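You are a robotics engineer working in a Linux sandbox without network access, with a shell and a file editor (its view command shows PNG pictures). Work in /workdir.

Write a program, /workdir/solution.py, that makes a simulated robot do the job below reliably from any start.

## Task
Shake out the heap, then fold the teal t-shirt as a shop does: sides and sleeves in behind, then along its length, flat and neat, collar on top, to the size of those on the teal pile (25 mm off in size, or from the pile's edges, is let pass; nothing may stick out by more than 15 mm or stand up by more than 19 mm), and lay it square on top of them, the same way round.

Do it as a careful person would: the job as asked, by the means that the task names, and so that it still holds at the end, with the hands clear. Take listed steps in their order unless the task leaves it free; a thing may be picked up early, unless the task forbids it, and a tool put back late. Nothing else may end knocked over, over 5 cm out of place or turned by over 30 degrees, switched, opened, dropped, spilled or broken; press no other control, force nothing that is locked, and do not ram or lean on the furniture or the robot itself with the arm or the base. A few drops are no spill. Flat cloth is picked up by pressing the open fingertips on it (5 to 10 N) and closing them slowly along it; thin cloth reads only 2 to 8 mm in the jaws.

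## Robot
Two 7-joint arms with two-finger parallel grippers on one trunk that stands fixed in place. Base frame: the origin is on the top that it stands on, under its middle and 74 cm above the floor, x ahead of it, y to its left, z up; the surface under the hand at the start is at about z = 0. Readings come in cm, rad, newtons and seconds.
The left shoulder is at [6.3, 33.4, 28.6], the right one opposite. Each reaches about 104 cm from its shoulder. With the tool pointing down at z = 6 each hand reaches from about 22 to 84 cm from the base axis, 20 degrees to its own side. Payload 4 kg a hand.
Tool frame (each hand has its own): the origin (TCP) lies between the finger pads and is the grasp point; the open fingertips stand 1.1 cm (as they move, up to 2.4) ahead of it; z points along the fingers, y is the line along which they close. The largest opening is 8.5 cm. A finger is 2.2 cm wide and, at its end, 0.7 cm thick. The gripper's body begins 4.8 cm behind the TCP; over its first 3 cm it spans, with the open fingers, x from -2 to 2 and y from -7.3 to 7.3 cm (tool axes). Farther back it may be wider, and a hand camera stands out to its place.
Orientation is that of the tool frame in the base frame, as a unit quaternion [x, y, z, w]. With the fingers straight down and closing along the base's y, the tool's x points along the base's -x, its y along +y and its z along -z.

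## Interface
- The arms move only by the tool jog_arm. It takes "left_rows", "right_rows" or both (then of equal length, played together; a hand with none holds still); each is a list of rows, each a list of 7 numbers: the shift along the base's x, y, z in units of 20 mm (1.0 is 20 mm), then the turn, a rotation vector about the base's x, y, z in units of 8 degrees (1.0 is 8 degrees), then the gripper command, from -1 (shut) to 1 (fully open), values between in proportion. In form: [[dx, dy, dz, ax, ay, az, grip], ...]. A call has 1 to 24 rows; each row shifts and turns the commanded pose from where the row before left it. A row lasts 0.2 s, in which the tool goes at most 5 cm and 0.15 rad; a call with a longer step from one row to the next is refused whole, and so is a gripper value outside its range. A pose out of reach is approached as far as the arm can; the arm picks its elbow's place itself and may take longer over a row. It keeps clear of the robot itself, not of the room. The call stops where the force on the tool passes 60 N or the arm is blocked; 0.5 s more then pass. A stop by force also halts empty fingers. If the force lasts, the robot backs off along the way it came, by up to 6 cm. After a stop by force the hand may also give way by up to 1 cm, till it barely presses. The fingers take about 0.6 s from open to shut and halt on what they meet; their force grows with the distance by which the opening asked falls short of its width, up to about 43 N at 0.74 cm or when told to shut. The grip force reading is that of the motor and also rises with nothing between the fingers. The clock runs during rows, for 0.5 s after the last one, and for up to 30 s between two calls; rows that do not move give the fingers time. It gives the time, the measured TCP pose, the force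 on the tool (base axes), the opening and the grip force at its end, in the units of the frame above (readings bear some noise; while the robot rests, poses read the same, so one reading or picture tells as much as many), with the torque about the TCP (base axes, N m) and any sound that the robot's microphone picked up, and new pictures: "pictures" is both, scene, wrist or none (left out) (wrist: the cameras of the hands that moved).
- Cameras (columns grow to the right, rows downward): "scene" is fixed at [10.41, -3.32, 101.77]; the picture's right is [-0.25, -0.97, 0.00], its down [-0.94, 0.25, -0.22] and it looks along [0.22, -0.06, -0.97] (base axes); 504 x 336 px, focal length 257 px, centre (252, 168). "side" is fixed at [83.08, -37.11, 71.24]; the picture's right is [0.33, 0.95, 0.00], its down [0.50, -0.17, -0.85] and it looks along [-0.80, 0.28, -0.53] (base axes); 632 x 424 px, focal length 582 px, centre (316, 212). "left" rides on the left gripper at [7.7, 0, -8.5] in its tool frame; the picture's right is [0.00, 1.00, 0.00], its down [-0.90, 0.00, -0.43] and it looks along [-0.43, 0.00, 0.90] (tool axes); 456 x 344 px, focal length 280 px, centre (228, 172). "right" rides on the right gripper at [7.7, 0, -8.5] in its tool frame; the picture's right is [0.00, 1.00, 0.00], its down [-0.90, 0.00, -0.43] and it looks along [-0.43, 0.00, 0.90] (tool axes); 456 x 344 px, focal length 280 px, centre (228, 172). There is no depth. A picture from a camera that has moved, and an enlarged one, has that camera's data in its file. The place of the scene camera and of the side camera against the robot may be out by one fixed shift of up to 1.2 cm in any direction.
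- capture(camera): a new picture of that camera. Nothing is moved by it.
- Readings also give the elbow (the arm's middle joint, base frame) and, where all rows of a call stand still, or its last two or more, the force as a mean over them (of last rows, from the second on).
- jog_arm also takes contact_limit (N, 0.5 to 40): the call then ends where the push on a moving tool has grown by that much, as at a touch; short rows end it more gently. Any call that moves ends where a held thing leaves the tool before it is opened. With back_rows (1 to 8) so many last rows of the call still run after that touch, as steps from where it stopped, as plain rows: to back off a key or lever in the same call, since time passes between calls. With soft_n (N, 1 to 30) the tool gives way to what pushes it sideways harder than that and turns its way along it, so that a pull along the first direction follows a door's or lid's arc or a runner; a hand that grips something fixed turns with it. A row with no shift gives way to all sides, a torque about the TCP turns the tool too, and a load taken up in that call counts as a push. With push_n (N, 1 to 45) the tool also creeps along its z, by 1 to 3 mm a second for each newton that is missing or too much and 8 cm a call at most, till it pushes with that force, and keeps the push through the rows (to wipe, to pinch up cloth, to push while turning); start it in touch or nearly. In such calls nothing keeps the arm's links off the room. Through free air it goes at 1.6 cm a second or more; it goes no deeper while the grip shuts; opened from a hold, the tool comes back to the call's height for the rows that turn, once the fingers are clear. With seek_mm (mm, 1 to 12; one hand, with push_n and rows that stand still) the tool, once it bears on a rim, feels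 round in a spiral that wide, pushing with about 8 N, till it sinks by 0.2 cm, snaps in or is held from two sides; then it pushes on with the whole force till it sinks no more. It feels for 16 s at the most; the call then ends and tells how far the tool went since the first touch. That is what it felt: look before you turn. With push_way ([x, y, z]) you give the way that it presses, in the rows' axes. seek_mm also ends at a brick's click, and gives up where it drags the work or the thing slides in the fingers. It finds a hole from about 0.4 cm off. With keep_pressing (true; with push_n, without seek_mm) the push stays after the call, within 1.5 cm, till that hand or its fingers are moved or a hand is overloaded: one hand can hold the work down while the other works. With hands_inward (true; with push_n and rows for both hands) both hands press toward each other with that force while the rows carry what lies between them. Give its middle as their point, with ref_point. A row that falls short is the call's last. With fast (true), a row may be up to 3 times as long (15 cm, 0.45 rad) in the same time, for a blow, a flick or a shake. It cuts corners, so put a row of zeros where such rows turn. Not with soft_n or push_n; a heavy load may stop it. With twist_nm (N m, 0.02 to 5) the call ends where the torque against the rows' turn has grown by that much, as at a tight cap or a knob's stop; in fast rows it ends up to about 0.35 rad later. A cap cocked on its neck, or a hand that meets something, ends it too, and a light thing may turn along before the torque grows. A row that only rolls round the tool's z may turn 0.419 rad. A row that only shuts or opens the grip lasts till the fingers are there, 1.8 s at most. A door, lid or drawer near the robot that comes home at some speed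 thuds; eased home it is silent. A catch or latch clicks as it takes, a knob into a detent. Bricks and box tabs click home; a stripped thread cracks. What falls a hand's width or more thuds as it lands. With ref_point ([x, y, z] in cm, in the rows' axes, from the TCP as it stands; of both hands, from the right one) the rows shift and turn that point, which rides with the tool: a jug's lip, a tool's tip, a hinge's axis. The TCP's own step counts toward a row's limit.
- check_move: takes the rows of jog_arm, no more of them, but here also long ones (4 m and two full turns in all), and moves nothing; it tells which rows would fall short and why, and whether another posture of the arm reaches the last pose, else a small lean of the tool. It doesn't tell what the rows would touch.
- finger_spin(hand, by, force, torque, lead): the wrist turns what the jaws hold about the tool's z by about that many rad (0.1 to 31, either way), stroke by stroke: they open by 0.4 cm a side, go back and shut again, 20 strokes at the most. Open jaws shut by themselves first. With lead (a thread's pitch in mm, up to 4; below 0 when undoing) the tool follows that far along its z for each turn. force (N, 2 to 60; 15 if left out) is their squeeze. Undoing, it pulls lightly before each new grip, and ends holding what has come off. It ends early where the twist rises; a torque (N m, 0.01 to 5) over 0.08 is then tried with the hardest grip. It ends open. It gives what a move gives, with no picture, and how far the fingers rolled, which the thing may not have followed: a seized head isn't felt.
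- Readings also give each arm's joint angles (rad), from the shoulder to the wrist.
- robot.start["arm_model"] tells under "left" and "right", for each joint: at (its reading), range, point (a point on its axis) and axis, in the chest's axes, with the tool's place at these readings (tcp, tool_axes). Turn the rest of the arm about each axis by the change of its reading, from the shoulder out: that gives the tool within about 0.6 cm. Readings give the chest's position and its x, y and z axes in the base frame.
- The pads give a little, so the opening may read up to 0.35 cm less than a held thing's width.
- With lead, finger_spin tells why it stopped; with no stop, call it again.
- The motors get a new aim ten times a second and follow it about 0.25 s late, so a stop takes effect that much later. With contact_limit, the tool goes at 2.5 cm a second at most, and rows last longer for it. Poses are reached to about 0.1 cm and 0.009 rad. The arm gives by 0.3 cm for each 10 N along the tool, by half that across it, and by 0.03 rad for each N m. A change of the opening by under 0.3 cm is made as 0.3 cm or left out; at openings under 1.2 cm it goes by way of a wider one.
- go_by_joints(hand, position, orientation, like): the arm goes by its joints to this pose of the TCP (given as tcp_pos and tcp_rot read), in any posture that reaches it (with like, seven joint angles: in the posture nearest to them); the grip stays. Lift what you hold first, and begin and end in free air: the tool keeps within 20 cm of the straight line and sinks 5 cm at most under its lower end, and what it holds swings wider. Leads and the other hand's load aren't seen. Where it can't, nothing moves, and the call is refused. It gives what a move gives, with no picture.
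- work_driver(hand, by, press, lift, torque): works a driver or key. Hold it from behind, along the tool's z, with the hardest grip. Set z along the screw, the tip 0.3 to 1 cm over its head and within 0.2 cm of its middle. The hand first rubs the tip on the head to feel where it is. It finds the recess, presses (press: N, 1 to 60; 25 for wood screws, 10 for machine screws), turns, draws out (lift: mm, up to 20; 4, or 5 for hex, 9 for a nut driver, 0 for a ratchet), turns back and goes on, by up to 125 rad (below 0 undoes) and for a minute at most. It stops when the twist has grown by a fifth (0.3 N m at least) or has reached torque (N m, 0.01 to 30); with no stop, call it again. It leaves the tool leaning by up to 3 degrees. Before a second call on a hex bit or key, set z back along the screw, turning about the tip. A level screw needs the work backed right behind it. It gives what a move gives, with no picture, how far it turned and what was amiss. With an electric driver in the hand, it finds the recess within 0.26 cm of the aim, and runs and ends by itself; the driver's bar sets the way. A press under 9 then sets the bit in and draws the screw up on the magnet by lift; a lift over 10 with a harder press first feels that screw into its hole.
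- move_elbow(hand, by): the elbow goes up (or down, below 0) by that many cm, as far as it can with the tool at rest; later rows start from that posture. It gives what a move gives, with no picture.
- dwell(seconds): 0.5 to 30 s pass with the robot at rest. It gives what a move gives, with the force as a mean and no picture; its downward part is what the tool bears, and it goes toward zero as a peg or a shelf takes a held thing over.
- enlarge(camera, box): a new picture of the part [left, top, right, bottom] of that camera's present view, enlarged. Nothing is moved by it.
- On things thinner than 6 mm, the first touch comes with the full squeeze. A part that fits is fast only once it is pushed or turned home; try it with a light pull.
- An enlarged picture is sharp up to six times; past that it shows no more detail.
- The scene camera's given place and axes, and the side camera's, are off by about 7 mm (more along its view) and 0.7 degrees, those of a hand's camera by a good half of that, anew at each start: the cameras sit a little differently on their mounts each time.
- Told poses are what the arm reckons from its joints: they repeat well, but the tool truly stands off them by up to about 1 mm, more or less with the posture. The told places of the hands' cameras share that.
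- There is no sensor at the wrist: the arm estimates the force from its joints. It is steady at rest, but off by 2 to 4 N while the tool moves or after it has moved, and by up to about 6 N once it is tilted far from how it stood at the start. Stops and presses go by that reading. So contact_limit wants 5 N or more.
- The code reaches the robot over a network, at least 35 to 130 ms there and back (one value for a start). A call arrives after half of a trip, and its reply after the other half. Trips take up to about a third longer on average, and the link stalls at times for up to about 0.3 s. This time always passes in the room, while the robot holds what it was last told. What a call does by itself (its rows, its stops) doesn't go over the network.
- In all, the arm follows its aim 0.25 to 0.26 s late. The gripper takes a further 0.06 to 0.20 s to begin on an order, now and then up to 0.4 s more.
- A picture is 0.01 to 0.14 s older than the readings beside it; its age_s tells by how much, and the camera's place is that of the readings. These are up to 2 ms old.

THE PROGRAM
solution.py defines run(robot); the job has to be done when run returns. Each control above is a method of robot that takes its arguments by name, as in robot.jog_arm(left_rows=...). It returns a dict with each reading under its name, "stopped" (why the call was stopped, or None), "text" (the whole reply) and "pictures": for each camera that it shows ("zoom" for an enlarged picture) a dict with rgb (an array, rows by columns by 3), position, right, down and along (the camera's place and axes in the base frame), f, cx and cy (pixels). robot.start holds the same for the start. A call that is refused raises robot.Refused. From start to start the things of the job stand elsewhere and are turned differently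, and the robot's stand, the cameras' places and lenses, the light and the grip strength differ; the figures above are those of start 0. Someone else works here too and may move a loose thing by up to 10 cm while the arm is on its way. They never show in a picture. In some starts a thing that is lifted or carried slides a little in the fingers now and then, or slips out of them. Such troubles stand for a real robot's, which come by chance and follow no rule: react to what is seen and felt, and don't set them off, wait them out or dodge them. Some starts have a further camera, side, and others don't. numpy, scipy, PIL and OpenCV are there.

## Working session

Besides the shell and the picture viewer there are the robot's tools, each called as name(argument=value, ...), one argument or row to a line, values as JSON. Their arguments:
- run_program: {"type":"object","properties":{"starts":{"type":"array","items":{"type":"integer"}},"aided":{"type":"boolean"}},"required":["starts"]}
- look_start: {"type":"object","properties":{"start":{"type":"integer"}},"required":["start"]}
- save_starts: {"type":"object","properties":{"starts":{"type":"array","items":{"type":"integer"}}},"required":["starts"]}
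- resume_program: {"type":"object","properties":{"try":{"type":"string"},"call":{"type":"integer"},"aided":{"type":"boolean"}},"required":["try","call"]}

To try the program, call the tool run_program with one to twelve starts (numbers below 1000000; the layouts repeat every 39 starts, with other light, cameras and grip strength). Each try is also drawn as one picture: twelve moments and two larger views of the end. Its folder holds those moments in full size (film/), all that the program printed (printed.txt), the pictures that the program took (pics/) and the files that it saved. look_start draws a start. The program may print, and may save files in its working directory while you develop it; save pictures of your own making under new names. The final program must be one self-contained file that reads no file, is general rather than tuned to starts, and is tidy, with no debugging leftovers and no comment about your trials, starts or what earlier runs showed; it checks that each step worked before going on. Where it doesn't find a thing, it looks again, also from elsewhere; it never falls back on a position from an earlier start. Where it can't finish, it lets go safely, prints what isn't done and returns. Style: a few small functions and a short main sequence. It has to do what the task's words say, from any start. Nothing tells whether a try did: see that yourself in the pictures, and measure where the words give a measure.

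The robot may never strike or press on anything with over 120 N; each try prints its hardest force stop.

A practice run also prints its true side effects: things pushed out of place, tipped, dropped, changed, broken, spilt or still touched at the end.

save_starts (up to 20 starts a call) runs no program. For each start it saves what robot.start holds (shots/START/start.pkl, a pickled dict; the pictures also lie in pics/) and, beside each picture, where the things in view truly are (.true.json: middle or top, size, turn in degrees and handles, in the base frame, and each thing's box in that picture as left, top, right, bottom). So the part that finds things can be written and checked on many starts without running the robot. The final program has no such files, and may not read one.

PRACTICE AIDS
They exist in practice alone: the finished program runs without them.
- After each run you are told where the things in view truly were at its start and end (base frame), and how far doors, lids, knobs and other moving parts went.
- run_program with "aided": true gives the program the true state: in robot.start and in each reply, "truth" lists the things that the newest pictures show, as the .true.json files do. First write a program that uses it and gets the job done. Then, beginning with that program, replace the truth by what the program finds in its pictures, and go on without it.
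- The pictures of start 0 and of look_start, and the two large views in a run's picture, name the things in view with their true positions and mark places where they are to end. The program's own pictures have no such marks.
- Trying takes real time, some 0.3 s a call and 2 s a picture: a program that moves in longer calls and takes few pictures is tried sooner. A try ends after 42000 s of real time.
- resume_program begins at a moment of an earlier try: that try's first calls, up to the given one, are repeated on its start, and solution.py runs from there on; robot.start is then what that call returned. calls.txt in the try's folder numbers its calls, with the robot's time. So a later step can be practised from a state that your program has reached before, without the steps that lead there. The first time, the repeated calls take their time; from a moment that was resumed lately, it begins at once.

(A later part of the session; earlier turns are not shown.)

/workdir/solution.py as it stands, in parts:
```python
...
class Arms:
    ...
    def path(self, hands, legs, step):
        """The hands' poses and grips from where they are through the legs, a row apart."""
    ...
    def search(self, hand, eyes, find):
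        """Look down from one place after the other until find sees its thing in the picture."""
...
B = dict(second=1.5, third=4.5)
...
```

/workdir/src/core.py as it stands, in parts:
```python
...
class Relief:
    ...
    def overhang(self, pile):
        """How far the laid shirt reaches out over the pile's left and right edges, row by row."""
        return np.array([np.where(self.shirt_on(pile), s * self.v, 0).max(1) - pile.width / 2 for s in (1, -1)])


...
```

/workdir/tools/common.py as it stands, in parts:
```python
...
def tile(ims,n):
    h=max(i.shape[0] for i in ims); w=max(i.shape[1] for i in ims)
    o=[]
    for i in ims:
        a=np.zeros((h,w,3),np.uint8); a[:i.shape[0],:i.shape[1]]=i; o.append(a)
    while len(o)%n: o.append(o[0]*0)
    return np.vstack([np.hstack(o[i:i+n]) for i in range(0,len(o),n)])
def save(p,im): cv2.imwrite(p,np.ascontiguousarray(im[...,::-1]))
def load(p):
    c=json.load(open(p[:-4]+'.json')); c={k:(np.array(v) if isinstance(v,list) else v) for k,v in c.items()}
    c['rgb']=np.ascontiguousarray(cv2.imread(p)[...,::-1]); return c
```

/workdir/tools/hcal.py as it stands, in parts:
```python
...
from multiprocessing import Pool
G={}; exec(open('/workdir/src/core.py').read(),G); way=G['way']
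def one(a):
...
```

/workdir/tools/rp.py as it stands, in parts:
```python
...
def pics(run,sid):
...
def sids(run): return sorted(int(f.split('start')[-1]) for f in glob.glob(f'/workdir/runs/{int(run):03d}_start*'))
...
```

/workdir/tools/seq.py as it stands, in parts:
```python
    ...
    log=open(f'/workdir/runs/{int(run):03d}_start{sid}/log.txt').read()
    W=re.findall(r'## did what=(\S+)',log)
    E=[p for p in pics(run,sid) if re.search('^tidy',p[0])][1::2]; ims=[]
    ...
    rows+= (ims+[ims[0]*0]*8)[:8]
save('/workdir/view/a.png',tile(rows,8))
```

```bash
cd /workdir; for d in runs/021_*; do echo "$d $(grep -h '## pile' $d/log.txt | tail -1 | cut -c14-60) $(grep -h '## skew' $d/log.txt) $(grep -h '## measures' $d/log.txt | head -1 | cut -c12-150)"; done; python - <<'E'
import sys,re,numpy as np; sys.path.insert(0,'/workdir/tools')
from rp import pics,sids
way=lambda h:np.array([np.cos(np.radians(h)),np.sin(np.radians(h))])
for run in (19,20):
  out=[]
  for sid in sids(run):
    log=open(f'/workdir/runs/{int(run):03d}_start{sid}/log.txt').read()
    L=[p for p in pics(run,sid) if re.search('^(end|pat|tidy)',p[0]) and p[2]]; P=eval(re.search(r'## true (.*)',log).group(1))
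    if not L or not P: continue
    c,yaw=max(P,key=lambda p:p[0][2]); h=(yaw+180)%180-90
    f=lambda p:np.array([(np.array(p[:2])-c[:2])@way(h),(np.array(p[:2])-c[:2])@way(h+90)])
    t=L[0][2]; B=np.array([f(p) for p in t['box']]); s=B[np.argsort(B[:,0])]; near,far=s[:2][np.argsort(s[:2,1])],s[2:][np.argsort(s[2:,1])]
    v=re.search(r'## variant (.*)',log); v=eval(v.group(1)) if v else {}
    out.append((round(np.hypot(c[0]-6,c[1]+33),1),sid,'nv',f(t['neck'])[1].round(1),'near',near[:,1].mean().round(1),'fang',round(-np.degrees(np.arctan2(far[1,0]-far[0,0],far[1,1]-far[0,1])),1),{k:v[k] for k in v if k in('left','last_left','turn','yaw','start')}))
  for o in sorted(out,key=lambda o:o[0]): print(run,*o)
E
sed -n 796,818p runs/020_start78/solution.py | cut -c1-200
```

```text
runs/021_start117 {middle=[37.2, 24.7, 0.0] heading=0.0 length=34 ## skew skew=-0.28 square=-2.68  collar=-1.68 fold=-0.6 length=0.48 left_side=0.85 right_side=2.15 width=2.4 turn=-4.76 outline=1.48 height=2.06
runs/021_start122 {middle=[48.2, 40.0, 0.0] heading=4.09 length=3 ## skew skew=-0.29 square=1.39  collar=-0.65 fold=0.86 length=0.91 left_side=2.32 right_side=2.72 width=3.84 turn=4.77 outline=1.39 height=1.9
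runs/021_start126 {middle=[45.2, 25.6, 0.0] heading=5.44 length=3 ## skew skew=-0.19 square=2.99  collar=-0.51 fold=0.41 length=0.32 left_side=0.77 right_side=0.27 width=0.74 turn=1.66 outline=0.64 height=2.51
runs/021_start132 {middle=[47.4, 34.0, 0.0] heading=-0.0 length=3 ## skew skew=-0.97 square=-4.32  collar=0.3 fold=1.2 length=0.3 left_side=2.35 right_side=2.45 width=3.9 turn=5.56 outline=1.5 height=2.24
runs/021_start133 {middle=[52.9, 29.7, 0.0] heading=1.4 length=34 ## skew skew=-1.15 square=-3.37  collar=0.9 fold=0.97 length=-0.54 left_side=1.85 right_side=1.05 width=2.6 turn=2.54 outline=0.5 height=1.6
runs/021_start134 {middle=[49.9, 29.7, 0.0] heading=-5.57 length= ## skew skew=0.89 square=-5.44  collar=0.79 fold=1.21 length=-0.19 left_side=0.27 right_side=1.27 width=0.94 turn=0.47 outline=0.4 height=1.1
runs/021_start136 {middle=[42.2, 40.8, 0.0] heading=3.58 length=3 ## skew skew=-0.38 square=0.68  collar=0.85 fold=1.38 length=-0.06 left_side=0.11 right_side=2.31 width=1.82 turn=4.46 outline=1.0 height=1.53
runs/021_start138 {middle=[39.4, 21.1, 0.0] heading=-3.99 length= ## skew skew=-1.1 square=-8.63  collar=-1.83 fold=0.56 length=1.78 left_side=2.29 right_side=0.59 width=1.67 turn=-7.71 outline=1.01 height=2.74
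runs/021_start148 {middle=[42.0, 25.6, 0.0] heading=1.4 length=35 ## skew skew=-0.72 square=-2.32  collar=-0.72 fold=0.71 length=0.83 left_side=0.47 right_side=2.07 width=1.94 turn=-2.24 outline=1.07 height=1.99
runs/021_start153 {middle=[52.6, 20.2, 0.0] heading=0.0 length=35 ## skew skew=-0.37 square=-2.88  collar=-0.95 fold=-0.15 length=0.2 left_side=-0.35 right_side=0.65 width=-0.3 turn=-0.59 outline=0.74 height=1.95
runs/021_start154 {middle=[42.6, 29.2, 0.0] heading=-0.0 length=3  
runs/021_start155 {middle=[50.2, 20.0, 0.0] heading=-5.31 length= ## skew skew=0.68 square=-5.68  collar=-0.53 fold=0.96 length=0.89 left_side=1.88 right_side=1.08 width=2.66 turn=0.62 outline=0.99 height=2.09
19 62.8 61 nv 0.2 near 2.2 fang 5.9 {}
19 68.2 57 nv 1.6 near 2.2 fang 2.9 {}
19 70.7 53 nv 0.7 near 0.2 fang 2.8 {}
19 70.7 74 nv -0.4 near 0.3 fang 5.6 {}
19 71.0 50 nv 1.9 near 0.8 fang 0.5 {}
19 84.8 65 nv 1.8 near 1.8 fang 4.8 {}
20 62.4 99 nv 1.5 near -0.3 fang 0.1 {}
20 65.2 78 nv -0.0 near -1.0 fang -0.0 {}
20 69.2 101 nv -1.0 near -1.0 fang 0.3 {}
20 70.6 91 nv 2.5 near 1.9 fang -1.2 {}
20 74.0 85 nv -0.0 near 1.1 fang 3.7 {}
20 75.8 108 nv -0.7 near -0.3 fang 3.9 {}
20 77.3 103 nv -2.6 near -1.9 fang 0.4 {}
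20 81.5 97 nv -2.6 near -2.3 fang 5.6 {}
20 82.2 86 nv -2.1 near -2.5 fang 1.9 {}
20 83.3 80 nv -3.2 near -1.5 fang 5.7 {}
20 86.0 84 nv -4.8 near -2.1 fang 4.6 {}
def lay_on_pile(arms, pile, box, plan):
    """Lift the folded shirt by the corners of its fold, turn its front to the robot and lay it on the pile, collar first."""
    with suppress(Trouble):
        measure_pile(arms, pile)
    u, e, bite, turn = way(box.heading), way(pile.heading), V.fold_bite, box.heading - 180
    arms.move({"left": (at_height(box.middle + 17 * u, 24) + [12, 0, 0], 0, 1)})
    middle, half = take_corners(arms, plan, box.middle, u, "left", V.fold_in, opening=V.fold_open, bite=bite, least=0.44, level=1.1)
    hang, lifted = pile.top + box.length + 2.5 - bite, middle - 12 * u
    start = pile.middle - V.start * e + V.left * way(pile.heading + 90)
    last = pile.middle + (box.length / 2 + 1.6 - bite) * e + V.last_left * way(pile.heading + 90) + (pile.top + V.put_z) * UP

    def both(p, heading=pile.heading, pitch=-25):
        return by_tips({hand: (p + SIDE[hand] * (half + 0.2) * way(heading + 90), pitched(heading, heading + 90, pitch)) for hand in HANDS},
                       PITCH if p[2] < 20 else None)

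    arms.move(both(middle - u + 12 * UP, turn, 0), both(middle - 7 * u + 26 * UP, turn, 0), step=3)
    arms.move(*[both(lifted + (start - lifted) * [share ** 2, share, 0] + (hang + 4.5) * UP, turn + (pile.heading - turn) * turned, -25 * share ** 2)
                for share, turned in ((0, 0.25), (0.25, 0.5), (0.5, 0.75), (0.75, 1), (0.95, 1), (1, 1))], step=3.5)
    peek("over", ("scene",))
    arms.move(*[both(start + ahead * e + (hang - down) * UP) for ahead, down in ((2, 0), (7.5, 6.5), (15.5, 13.5))],
              both(last - 9 * e + 9.5 * UP), both(last - 3 * e + 3 * UP), both(last), step=2.8)
    peek("put", ("left",))
    arms.lay_edge(both, last, 5 * e, 4.5)
```

```bash
cd /workdir; grep "PIC tidy" runs/025_start301/log.txt | awk 'NR%2==0' | cut -c1-130; python tools/hcal.py 025 | grep -E "<<<|^-?0" | awk '$4-$6<0'; cat > tools/prof.py <<'E'
import sys,pickle,numpy as np,re,cv2
sys.path.insert(0,'/workdir/tools'); from common import *
G={}; exec(open('/workdir/src/core.py').read(),G)
run=sys.argv[1]; R=pickle.load(open(f'/workdir/old/surveys{run}.pkl','rb')); ims=[]
for sid in sorted({r[0] for r in R}):
    W=re.findall(r'## did what=(\S+)',open(f'/workdir/runs/{run}_start{sid}/log.txt').read()); D=[r for r in R if r[0]==sid]
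    if 'tuck_in' not in W: continue
    k=W.index('tuck_in'); im=np.full((330,460,3),255,np.uint8)
    for j,c in ((k-1,(0,0,0)),(k,(255,0,0)),(k+1,(0,160,0)),(len(D)-1,(0,0,255))):
        rel=G['Relief'](D[j][7],D[j][8]); o=rel.overhang(D[j][8]); u=rel.u[:,0]
        for s in (0,1):
            y0=85+165*s; cv2.polylines(im,[np.int32(np.c_[230+u*11,y0-24*o[s].clip(-3,4)])],False,c,1,cv2.LINE_AA)
            for g in range(-2,4): im[y0-24*g,::(2 if g==0 else 8)]=120
    cv2.putText(im,f'{sid}',(3,14),0,0.5,(0,0,0),1); im[-1]=0; im[:,-1]=0; ims.append(im)
save('/workdir/view/'+sys.argv[2],tile(ims,4))
E
python tools/prof.py 024 a.png; python tools/prof.py 025 b.png
```

```text
151 PIC tidy-survey_left [[41.8, 16.2, 4.1], [42.8, 40.8, 0.5], [40.9, 27.8, 4.0], [42.5, 27.3, 5.1]] neck [31.1, 24.7, 4.1] open 
162 PIC tidy-survey_left [[41.7, 16.3, 4.1], [43.2, 40.7, 0.2], [40.9, 27.8, 4.0], [42.5, 27.3, 5.1]] neck [31.1, 24.7, 4.1] open 
174 PIC tidy-survey_left [[41.7, 16.3, 4.1], [42.9, 40.7, 0.2], [40.9, 27.8, 4.0], [42.5, 27.3, 5.1]] neck [31.1, 24.8, 4.1] open 
186 PIC tidy-survey_left [[41.7, 16.3, 4.1], [43.3, 41.1, 0.7], [40.9, 27.8, 4.0], [42.5, 27.3, 5.1]] neck [31.1, 24.8, 4.1] open 
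197 PIC tidy-survey_left [[41.7, 16.3, 4.1], [43.1, 41.0, 0.3], [40.9, 27.8, 4.1], [42.5, 27.3, 5.1]] neck [31.1, 24.8, 4.1] open 
206 PIC tidy-survey_left [[41.6, 16.5, 4.1], [42.9, 41.0, 0.6], [40.9, 27.8, 4.1], [42.5, 27.3, 5.1]] neck [31.1, 24.8, 4.1] open 
218 PIC tidy-survey_left [[41.6, 16.5, 4.1], [43.0, 41.0, 0.3], [40.9, 27.8, 4.1], [42.5, 27.3, 5.1]] neck [31.1, 24.8, 4.1] open 
294 0 true 8.1 stereo 10.3 excess 4.2 at -9.0 12.7   <<<
294 2 true 7.6 stereo 11.4 excess 5.4 at -8.4 12.4   <<<
294 5 true 6.9 stereo 9.9 excess 4.0 at -9.6 12.7   <<<
294 6 true 7.0 stereo 9.5 excess 3.4 at -9.3 12.7   <<<
294 7 true 7.0 stereo 7.6 excess 1.5 at 4.8 -13.4   <<<
```

View /workdir/view/a.png

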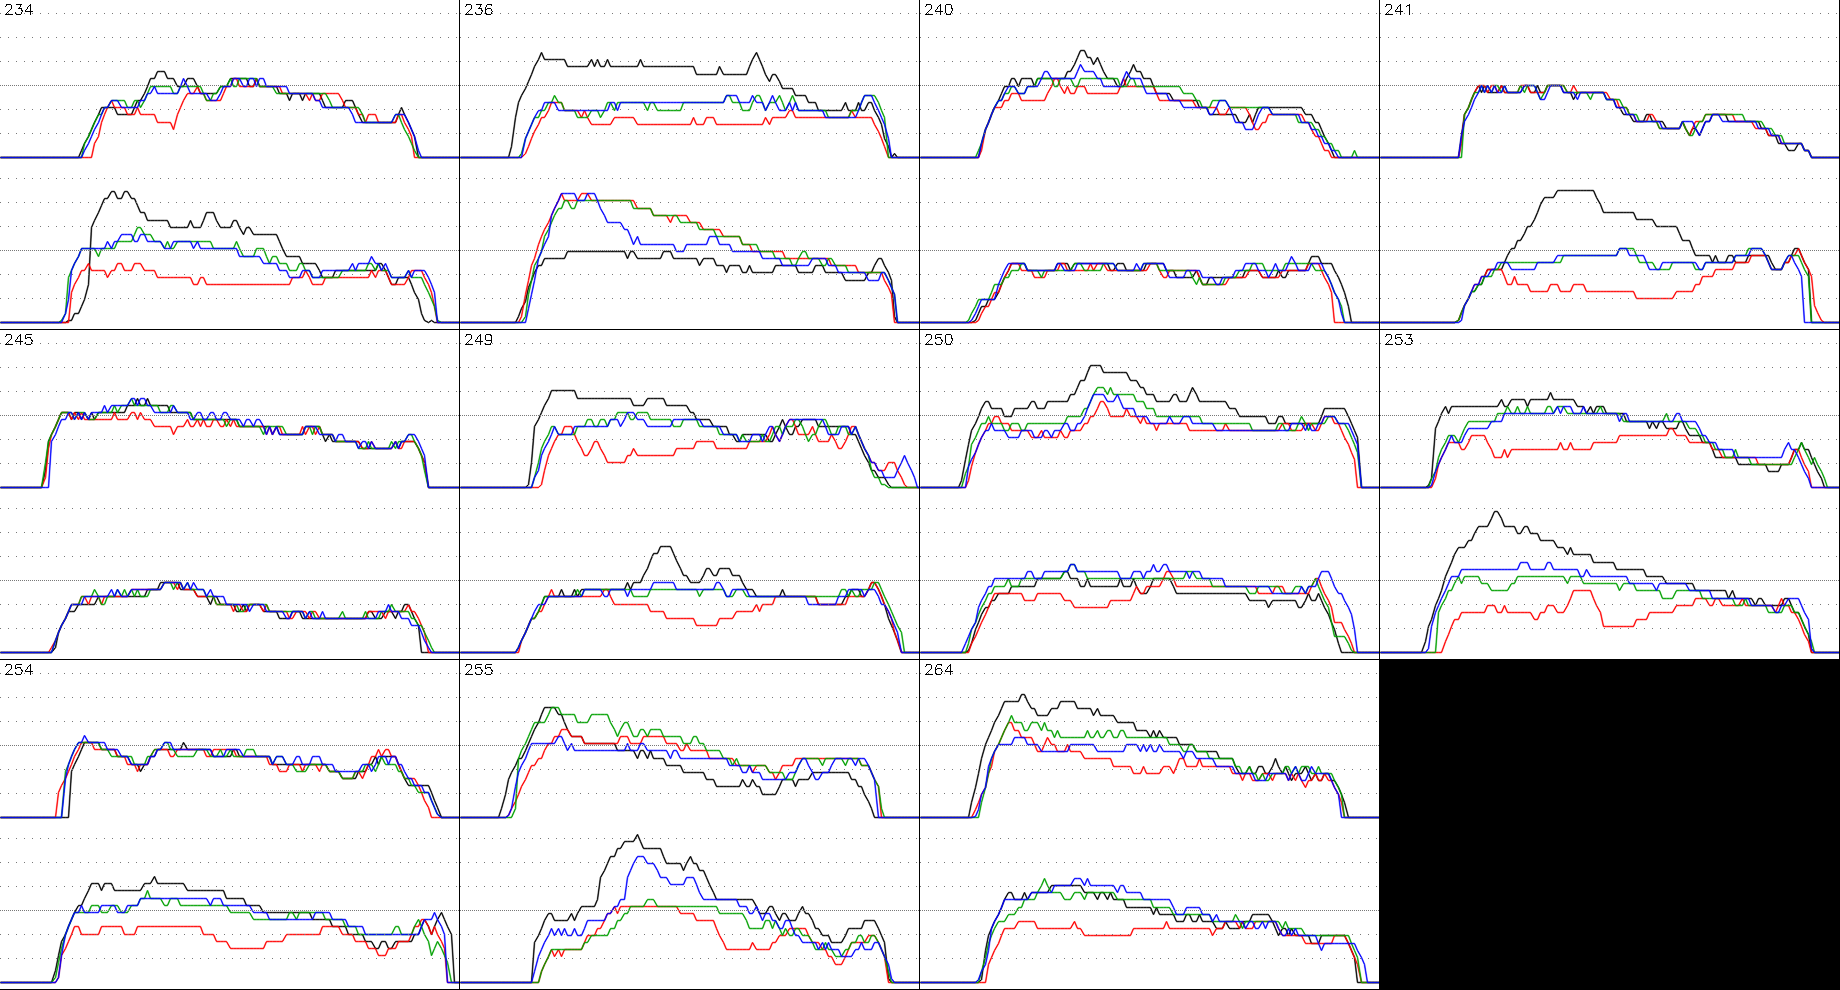

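View /workdir/view/b.png

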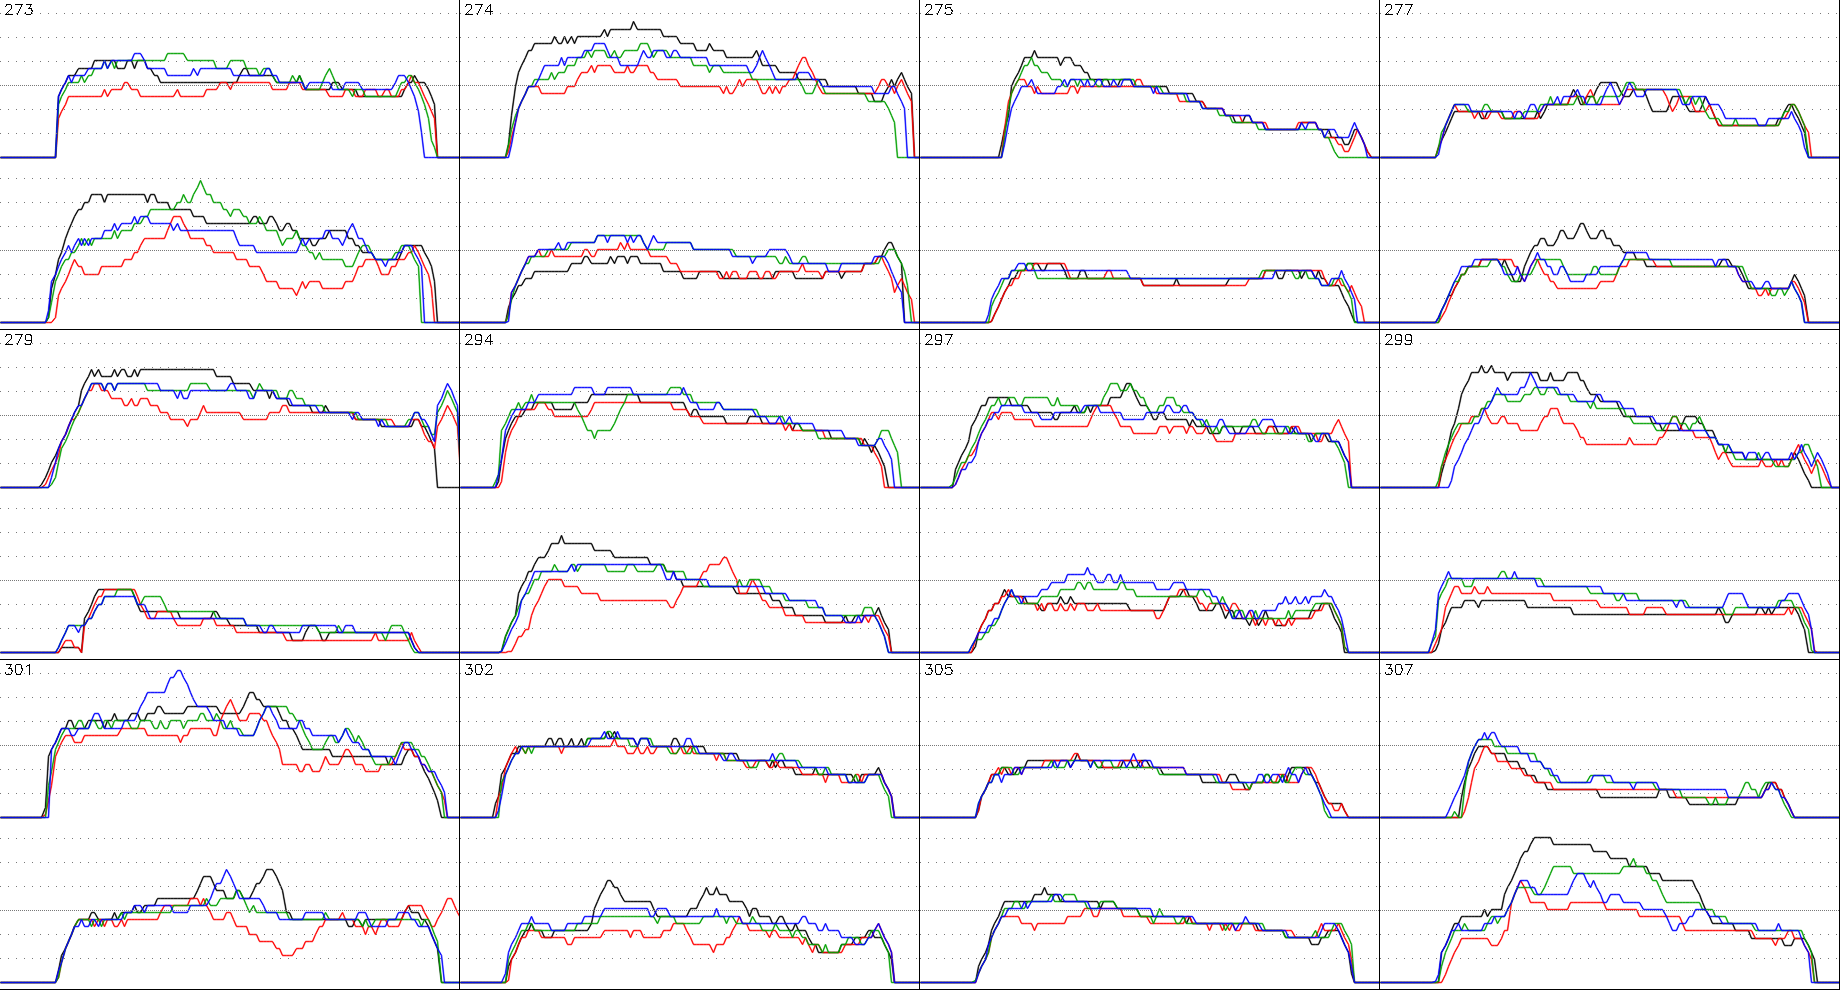

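```bash
cd /workdir; ls; ls src old tools; cp -r src old/src25; wc -l src/*.py; cat tools/build.sh
```

```text
model
old
pics
runs
shots
solution.py
src
start0
tools
view
old:
lay.pkl
src12
src15
src16
src17
src18
src19
src20
src21
src22
src23
src24
src8
surveys024.pkl
surveys025.pkl

src:
arms.py
base.py
core.py
dev.py
e1.py
e2.py
e3.py
e4.py
ident.py
main.py
plan.py
plan_kin.py
st.py

tools:
big.py
build.sh
common.py
diag.py
edges.py
endbox.py
endnum.py
fake.py
faketruth.py
foldaim.py
grips.py
hang.py
hcal.py
hem.py
hem2.py
hm.py
k0.py
last.py
layfit.py
lg.py
nth.py
outline.py
pics.py
pk.py
pknum.py
prof.py
rp.py
seq.py
sheet.py
sheet2.py
steps.py
stereo.py
summ.py
t1.py
t2.py
trace.py
  209 src/arms.py
  128 src/base.py
  327 src/core.py
   60 src/dev.py
   11 src/e1.py
   20 src/e2.py
   64 src/e3.py
  204 src/e4.py
    4 src/ident.py
  452 src/main.py
    5 src/plan.py
   24 src/plan_kin.py
    1 src/st.py
 1509 total
cd /workdir; cat src/core.py src/arms.py src/main.py src/dev.py > solution.py
```

```bash
cd /workdir; cat src/core.py
```

```text
"""Shake out a heaped t-shirt, fold it like those on the pile and lay it on top of them.

Lengths are in cm and headings in degrees from the base's x. Places on the shirt are (u, v): u runs
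from the collar's points to the hem and v from the middle to the side.
"""
from contextlib import suppress
from itertools import product
from types import SimpleNamespace

import cv2
import numpy as np
from scipy import ndimage, optimize
from scipy.spatial import distance
from scipy.spatial.transform import Rotation

HANDS = ("left", "right")
SIDE = {"left": 1, "right": -1}
UP, STILL = np.array([0.0, 0.0, 1.0]), np.zeros(3)
PITCH, ROLL = (1, 0, 0), (0, 1, 0)
ROUNDS = 4  # how often the job is begun at the most
EMPTY = 0.1  # jaws that read less hold nothing
CELL, CORNER = 0.3, np.array([0.0, -90.0])  # the grid of a plan

LENGTH, HALF_HEM = 67.5, 22.7
COLLAR = [(2.0, -9.7), (0.0, -7.7), (1.7, -4.5), (2.2, 0.0), (1.7, 4.5), (0.0, 7.7), (2.0, 9.7)]
SLEEVE = [(28.2, -25.5), (29.8, -29.6), (18.5, -35.2), (16.5, -34.8), (6.8, -20.8), (4.5, -15.5)]


class Trouble(Exception):
    """A step did not work."""


def require(ok, trouble):
    if not ok:
        raise Trouble(trouble)


# ---------------------------------------------------------------- geometry

def unit(v):
    return np.asarray(v, float) / (np.linalg.norm(v) + 1e-12)


def way(heading):
    return np.array([np.cos(np.radians(heading)), np.sin(np.radians(heading)), 0.0])


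def bearing(v):
    return np.degrees(np.arctan2(v[1], v[0]))


def at_height(p, z=0.0):
    return np.array([p[0], p[1], z], float)


def tool(fingers, camera):
    """Tool orientation from the way the fingers point and the side that the camera is on."""
    z = unit(fingers)
    y = unit(np.cross(z, camera))
    return Rotation.from_matrix(np.column_stack([np.cross(y, z), y, z]))


def posture(hand, p, rot):
    """Joint angles that reach a pose with the elbow on top."""
    side, axes, upper, fore = SIDE[hand], rot.as_matrix(), 42.08, 31.44
    wrist = np.asarray(p, float) - 30.95 * axes[:, 2] - [6.0, 33.0 * side, 28.57]
    d, swing = np.linalg.norm(wrist), np.arctan2(wrist[1], wrist[0])
    q4 = np.arccos(np.clip((d * d - upper ** 2 - fore ** 2) / (2 * upper * fore), -1, 1))
    q2 = np.arccos(wrist[2] / d) - np.arctan2(fore * np.sin(q4), upper + fore * np.cos(q4))
    m = Rotation.from_euler("ZY", [swing, q2 + q4]).as_matrix().T @ axes * [-1, -1, 1]
    q5, q6, q7 = np.arctan2(m[1, 2], m[0, 2]), np.arccos(np.clip(m[2, 2], -1, 1)), np.arctan2(m[2, 1], -m[2, 0])
    if abs(q5) > 2.2:
        q5, q6, q7 = q5 - np.pi * np.sign(q5), -q6, q7 - np.pi * np.sign(q7)
    return np.array([-side * swing, q2, 0.0, q4, side * q5, q6, side * q7])


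def aim(hand, p, rot, about=None):
    """The orientation nearest to rot that the arm can hold at p, tilted about the given tool axis if that will do.

    rot may be the camera's heading, for fingers that point down.
    """
    rot = rot if isinstance(rot, Rotation) else tool(-UP, way(rot))
    outward = np.cross(unit([p[0] - 6.0, p[1] - 33.0 * SIDE[hand], 0.0]), UP)
    tilts = [(rot.apply(about), t) for t in sorted(range(-84, 85, 3), key=abs) if about]
    tilts += [(outward, t) for t in sorted(range(-60, 125, 3), key=abs)]
    best = (-np.inf, None)
    for axis, tilt in tilts:
        tilted = Rotation.from_rotvec(axis * np.radians(tilt)) * rot
        q = posture(hand, p, tilted)
        room = min(2.44 - q[3], q[3] - 0.52, 1.92 - abs(q[5]), q[1] + 0.8)
        if room >= 0:
            return tilted
        best = max(best, (room, tilted), key=lambda b: b[0])
    return best[1]


def pitched(heading, camera, pitch):
    """Fingers down and then turned toward heading by pitch."""
    return Rotation.from_rotvec(-np.radians(pitch) * way(heading + 90)) * tool(-UP, way(camera))


def links(hand, p, rot):
    """Points along the middle of the arm, from its shoulder to its gripper and toward its camera."""
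    shoulder, (swing, lean) = np.array([6.0, 33.0 * SIDE[hand], 28.57]), posture(hand, p, rot)[:2]
    elbow = shoulder + 42.08 * (np.sin(lean) * way(-SIDE[hand] * np.degrees(swing)) + np.cos(lean) * UP)
    joints = [shoulder, elbow, p - rot.apply([0, 0, 30.95]), p - rot.apply([0, 0, 8]), p + rot.apply([4, 0, -9])]
    return np.concatenate([np.linspace(a, b, 10) for a, b in zip(joints, joints[1:])])


def by_tips(targets, about=PITCH, *grip, apart=14.5):
    """Poses that put each hand's shut fingertips at its (place, orientation), leaning sideways if that keeps the arms apart."""
    def pose(hand, roll):
        p, rot = targets[hand]
        rot = rot if isinstance(rot, Rotation) else tool(-UP, way(rot))
        rot = aim(hand, p + 2.4 * UP, rot * Rotation.from_euler("y", roll, degrees=True), about)
        return (p - rot.apply([0, 0, 2.4]), rot, *grip)

    poses = {hand: pose(hand, 0) for hand in targets}
    if len(poses) < 2 or distance.cdist(*[links(hand, *poses[hand][:2]) for hand in HANDS]).min() > apart:
        return poses
    choices = [[(roll, pose(hand, roll)) for roll in range(-24, 25, 6)] for hand in HANDS]
    choices = [[(roll, pose, links(hand, *pose[:2])) for roll, pose in c] for hand, c in zip(HANDS, choices)]
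    best = max(product(*choices), key=lambda c: min(apart, distance.cdist(c[0][2], c[1][2]).min()) - (c[0][0] ** 2 + c[1][0] ** 2) / 400)
    return {hand: c[1] for hand, c in zip(HANDS, best)}


def view_pose(eye, target, top=(1.0, 0.0, 0.0)):
    """Tool pose that puts a hand camera at eye, looking at target."""
    along = unit(np.subtract(target, eye))
    rot = tool(along, top) * Rotation.from_euler("y", 25.5, degrees=True)
    return np.asarray(eye, float) - rot.apply([7.7, 0.0, -8.5]), rot


def meeting_point(lines):
    """The point nearest to lines given as (point, direction)."""
    across = [np.eye(3) - np.outer(unit(d), unit(d)) for _, d in lines]
    return np.linalg.solve(sum(across), sum(a @ p for a, (p, _) in zip(across, lines)))


# ---------------------------------------------------------------- seeing

def colours(pic):
    """Masks of the cloth, print included, and of the print's yellow, and the brightness."""
    r, g, b = cv2.split(cv2.GaussianBlur(np.asarray(pic["rgb"], np.float32), (0, 0), 0.9) + 1.5)
    teal = ndimage.binary_opening((r < 0.70 * g) & (b > 0.72 * g) & (b < 1.5 * g))
    yellow = (r > 1.4 * b) & (g > 1.3 * b) & (r > g[teal].sum() / max(teal.sum(), 1))
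    within = ndimage.binary_closing(teal, iterations=16)
    cloth = ndimage.binary_fill_holes(teal | within & ndimage.binary_dilation(yellow & within, iterations=4))
    return cloth, cloth & yellow, g


def cloth_in_fingers(pic):
    """Whether a hand's picture shows cloth behind its fingertips."""
    top, left, right = np.int32([pic["cy"] + 0.3 * pic["f"], pic["cx"] - 0.35 * pic["f"], pic["cx"] + 0.35 * pic["f"]])
    return colours(pic)[0][top:, left:right].mean() > 0.08


def rays(pic, cols, rows):
    a, b = (np.asarray(cols) + 0.5 - pic["cx"]) / pic["f"], (np.asarray(rows) + 0.5 - pic["cy"]) / pic["f"]
    return np.multiply.outer(a, pic["right"]) + np.multiply.outer(b, pic["down"]) + pic["along"]


def lookup(pic, image, xyz):
    """What an image that is laid over the picture shows at these points."""
    d = xyz - pic["position"]
    depth = np.maximum(d @ pic["along"], 1e-3)
    cols, rows = (np.float32(pic[c] - 0.5 + pic["f"] * (d @ pic[axis]) / depth) for c, axis in (("cx", "right"), ("cy", "down")))
    return cv2.remap(np.float32(image), cols, rows, cv2.INTER_LINEAR)


def area(mask):
    return mask.sum() * CELL ** 2


def largest(mask):
    labels, count = ndimage.label(mask)
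    return labels == 1 + np.argmax(np.bincount(labels.ravel())[1:]) if count else mask


class Plan:
    """A picture redrawn as seen from straight above, true for what lies at height z."""

    def __init__(self, pic, z=0.5):
        self.eye = np.asarray(pic["position"], float)
        x, y = np.meshgrid(CORNER[0] + CELL * np.arange(310), CORNER[1] + CELL * np.arange(560), indexing="ij")
        self.xyz = np.stack([x, y, np.full_like(x, z)], -1)
        cloth, yellow, light = (lookup(pic, image, self.xyz) for image in colours(pic))
        self.cloth, self.yellow, self.light = cloth > 0.5, yellow > 0.5, light
        self.seen = light > 0

    def keep(self, mask):
        """Take only the largest piece of cloth within mask for the shirt."""
        self.seen &= mask | ~self.cloth
        self.cloth = largest(self.cloth & mask)
        self.yellow &= self.cloth
        require(area(self.cloth) > 150, "the shirt is not in sight")
        return self

    def keep_pile(self):
        """Take only the piece of cloth that is most like a rectangle with the print on it."""
        labels, _ = ndimage.label(self.cloth)
        printed = np.nonzero(np.bincount(labels[self.yellow], minlength=1) * CELL ** 2 > 25)[0]
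        fill = {k: (labels == k).sum() / np.prod(cv2.minAreaRect(np.argwhere(labels == k))[1]) for k in printed}
        require(max(fill.values(), default=0) > 0.88, "the pile is not in sight")
        return self.keep(labels == max(fill, key=fill.get))

    def inside(self, box, margin):
        d = self.xyz - box.middle
        return ((abs(d @ way(box.heading)) < box.length / 2 + margin)
                & (abs(d @ way(box.heading + 90)) < box.width / 2 + margin))

    def sample(self, image, points):
        cells = (np.asarray(points)[..., :2] - CORNER) / CELL
        return ndimage.map_coordinates(image, np.moveaxis(cells, -1, 0), order=1, output=float)

    def rim(self):
        return self.xyz[self.cloth & ~ndimage.binary_erosion(self.cloth)]

    def edge(self, start, direction):
        """Where the cloth ends on the way from a point on it."""
        line = start + np.outer(np.arange(0, 90, 0.1), direction)
        return line[np.argmax(self.sample(np.float32(self.cloth), line) < 0.5)]

    def fit(self, outline, headings, near=None):
        """Where a part of the shirt's outline lies best, near a place if one is given: origin, heading of u and how well, up to 1."""
        outline = np.asarray(outline, float)
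        run = np.r_[0, np.cumsum(np.linalg.norm(np.diff(outline, axis=0), axis=1))]
        points = np.column_stack([np.interp(np.linspace(0, run[-1], int(run[-1] / 0.7)), run, c) for c in outline.T])
        inward = np.gradient(points, axis=0) @ [[0, -1], [1, 0]] / 0.7
        depth = CELL * (ndimage.distance_transform_edt(self.cloth) - ndimage.distance_transform_edt(~self.cloth))
        depth = ndimage.gaussian_filter(depth, 1)

        def score(origins, heading):
            axes = np.array([way(heading), way(heading + 90)])[:, :2]
            on, within = (self.sample(depth, origins[..., None, :2] + (points + s * inward) @ axes) for s in (0, 1))
            return (np.clip(2 * (within - on), 0, 1) / (1 + (on / 0.7) ** 2)).mean(-1)

        rim, found = self.rim(), []
        for heading in headings:
            origins = np.concatenate([rim - p @ [way(heading), way(heading + 90)] for p in points[7::16]])
            scores = score(origins, heading) * (near is None or np.linalg.norm(origins - near, axis=1) < 9)
            found.append((scores.max(), np.r_[origins[scores.argmax(), :2], heading]))
        first = max(found, key=lambda f: f[0])[1]
        best = optimize.minimize(lambda p: -score(p[:2], p[2]), first, method="Nelder-Mead",
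                                 options={"initial_simplex": first + np.vstack([np.zeros(3), np.diag([0.5, 0.5, 2])]), "xatol": 0.05, "fatol": 1e-3})
        return at_height(best.x), best.x[2], -best.fun


class Relief:
    """Heights round the pile on a grid of its own axes, found by matching the cloth's grain in two pictures."""

    def __init__(self, pics, pile):
        self.u, self.v = np.meshgrid(np.arange(-24, 24, CELL), np.arange(-20, 20, CELL), indexing="ij")
        self.xyz = pile.middle + self.u[..., None] * way(pile.heading) + self.v[..., None] * way(pile.heading + 90)
        grains, levels = [self.grain(pic) for pic in pics], np.arange(0, 12, 0.1)
        match = [np.prod([lookup(pic, grain, self.xyz + z * UP) for pic, grain in zip(pics, grains)], 0) for z in levels]
        match = ndimage.gaussian_filter(np.array(match), (2, 3, 3))
        rough = ndimage.median_filter(levels[match.argmax(0)], 15)
        self.z = ndimage.median_filter(levels[np.argmax(match - 0.03 * (levels[:, None, None] - rough) ** 2, 0)], 5)
        seen = [[lookup(pic, mask, self.xyz + self.z[..., None] * UP) > 0.5 for mask in colours(pic)[:2]] for pic in pics]
        self.cloth, self.yellow = np.all(seen, 0)

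    @staticmethod
    def grain(pic):
        g = np.log(np.asarray(pic["rgb"], np.float32).sum(2) + 10)
        g = cv2.GaussianBlur(g, (0, 0), 0.7) - cv2.GaussianBlur(g, (0, 0), 2.5)
        return g / (np.sqrt(cv2.GaussianBlur(g * g, (0, 0), 3)) + 1e-4)

    def print_place(self):
        """The u of the print's stripes."""
        require(area(self.yellow) > 20, "the shirt's front is not on top")
        return self.u[self.yellow].mean()

    def shirt_on(self, pile):
        """Mask of what lies on the pile or reaches out over its edges."""
        beyond = (abs(self.u) > pile.length / 2 + 0.8) | (abs(self.v) > pile.width / 2 + 0.8)
        raised = self.cloth & (self.z - pile.top > np.where(beyond, -2.0, 0.35))
        return largest(ndimage.binary_opening(ndimage.binary_fill_holes(raised), iterations=3))

    def excess(self, pile):
        """How far each cell of the laid shirt stands above its usual level."""
        inner = ndimage.binary_erosion(self.shirt_on(pile), iterations=2) & (self.u < pile.length / 2 - 0.8)
        require(area(inner) > 300, "the shirt does not lie on the pile")
        return np.where(inner, self.z - min(np.median(self.z[inner]), pile.top + 2.2), 0)

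    def overhang(self, pile):
        """How far the laid shirt reaches out over the pile's left and right edges, row by row."""
        return np.array([np.where(self.shirt_on(pile), s * self.v, 0).max(1) - pile.width / 2 for s in (1, -1)])


def peaks(values, places, least, apart):
    """The cells of the highest values over least whose places lie so far apart."""
    values, cells = values.copy(), []
    while values.max() > least and len(cells) < 14:
        cells.append(np.unravel_index(values.argmax(), values.shape))
        values[np.linalg.norm(places - places[cells[-1]], axis=-1) < apart] = 0
    return cells


def lowest_ray(pic, holder):
    """The line of sight to the lowest tip of the cloth that hangs from holder."""
    cloth = colours(pic)[0]
    rows, cols = np.nonzero(cloth)
    d, to_holder = rays(pic, cols, rows), at_height(holder - pic["position"])
    points = d * (to_holder @ to_holder / np.maximum(d @ to_holder, 1e-6))[:, None]
    cloth[rows, cols] = (np.linalg.norm(points[:, :2] - to_holder[:2], axis=1) < 24) & (points[:, 2] + pic["position"][2] > 15)
    hanging = largest(cloth)[rows, cols]
    require(hanging.sum() > 300, "no cloth hangs from the hand")
    points = points[hanging]
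    return np.asarray(pic["position"], float), points[points[:, 2] < points[:, 2].min() + 0.7].mean(0) - 0.4 * UP


def box_round(plan):
    """The smallest rectangle round the cloth; its heading points from the collar past the print."""
    middle, size, turn = cv2.minAreaRect(np.float32(plan.xyz[plan.cloth][:, :2]))
    middle, heading = at_height(middle), turn + (90 if size[1] > size[0] else 0)
    if plan.yellow.any() and (plan.xyz[plan.yellow].mean(0) - middle) @ way(heading) < 0:
        heading += 180
    return SimpleNamespace(middle=middle, heading=bearing(way(heading)), length=max(size), width=min(size))


def table_end(plan, y):
    """The x at which the bright table top gives way to the floor, round the line at y."""
    light = np.where(plan.seen & ~plan.cloth & (abs(plan.xyz[..., 1] - y) < 12.5), plan.light, np.nan)
    known = np.isfinite(light).sum(1) > 20
    x, drop = plan.xyz[known, 0, 0], -np.gradient(ndimage.gaussian_filter1d(np.nanmedian(light[known], 1), 2))
    return x[np.argmax(np.where(x > 45, drop, 0))]
```

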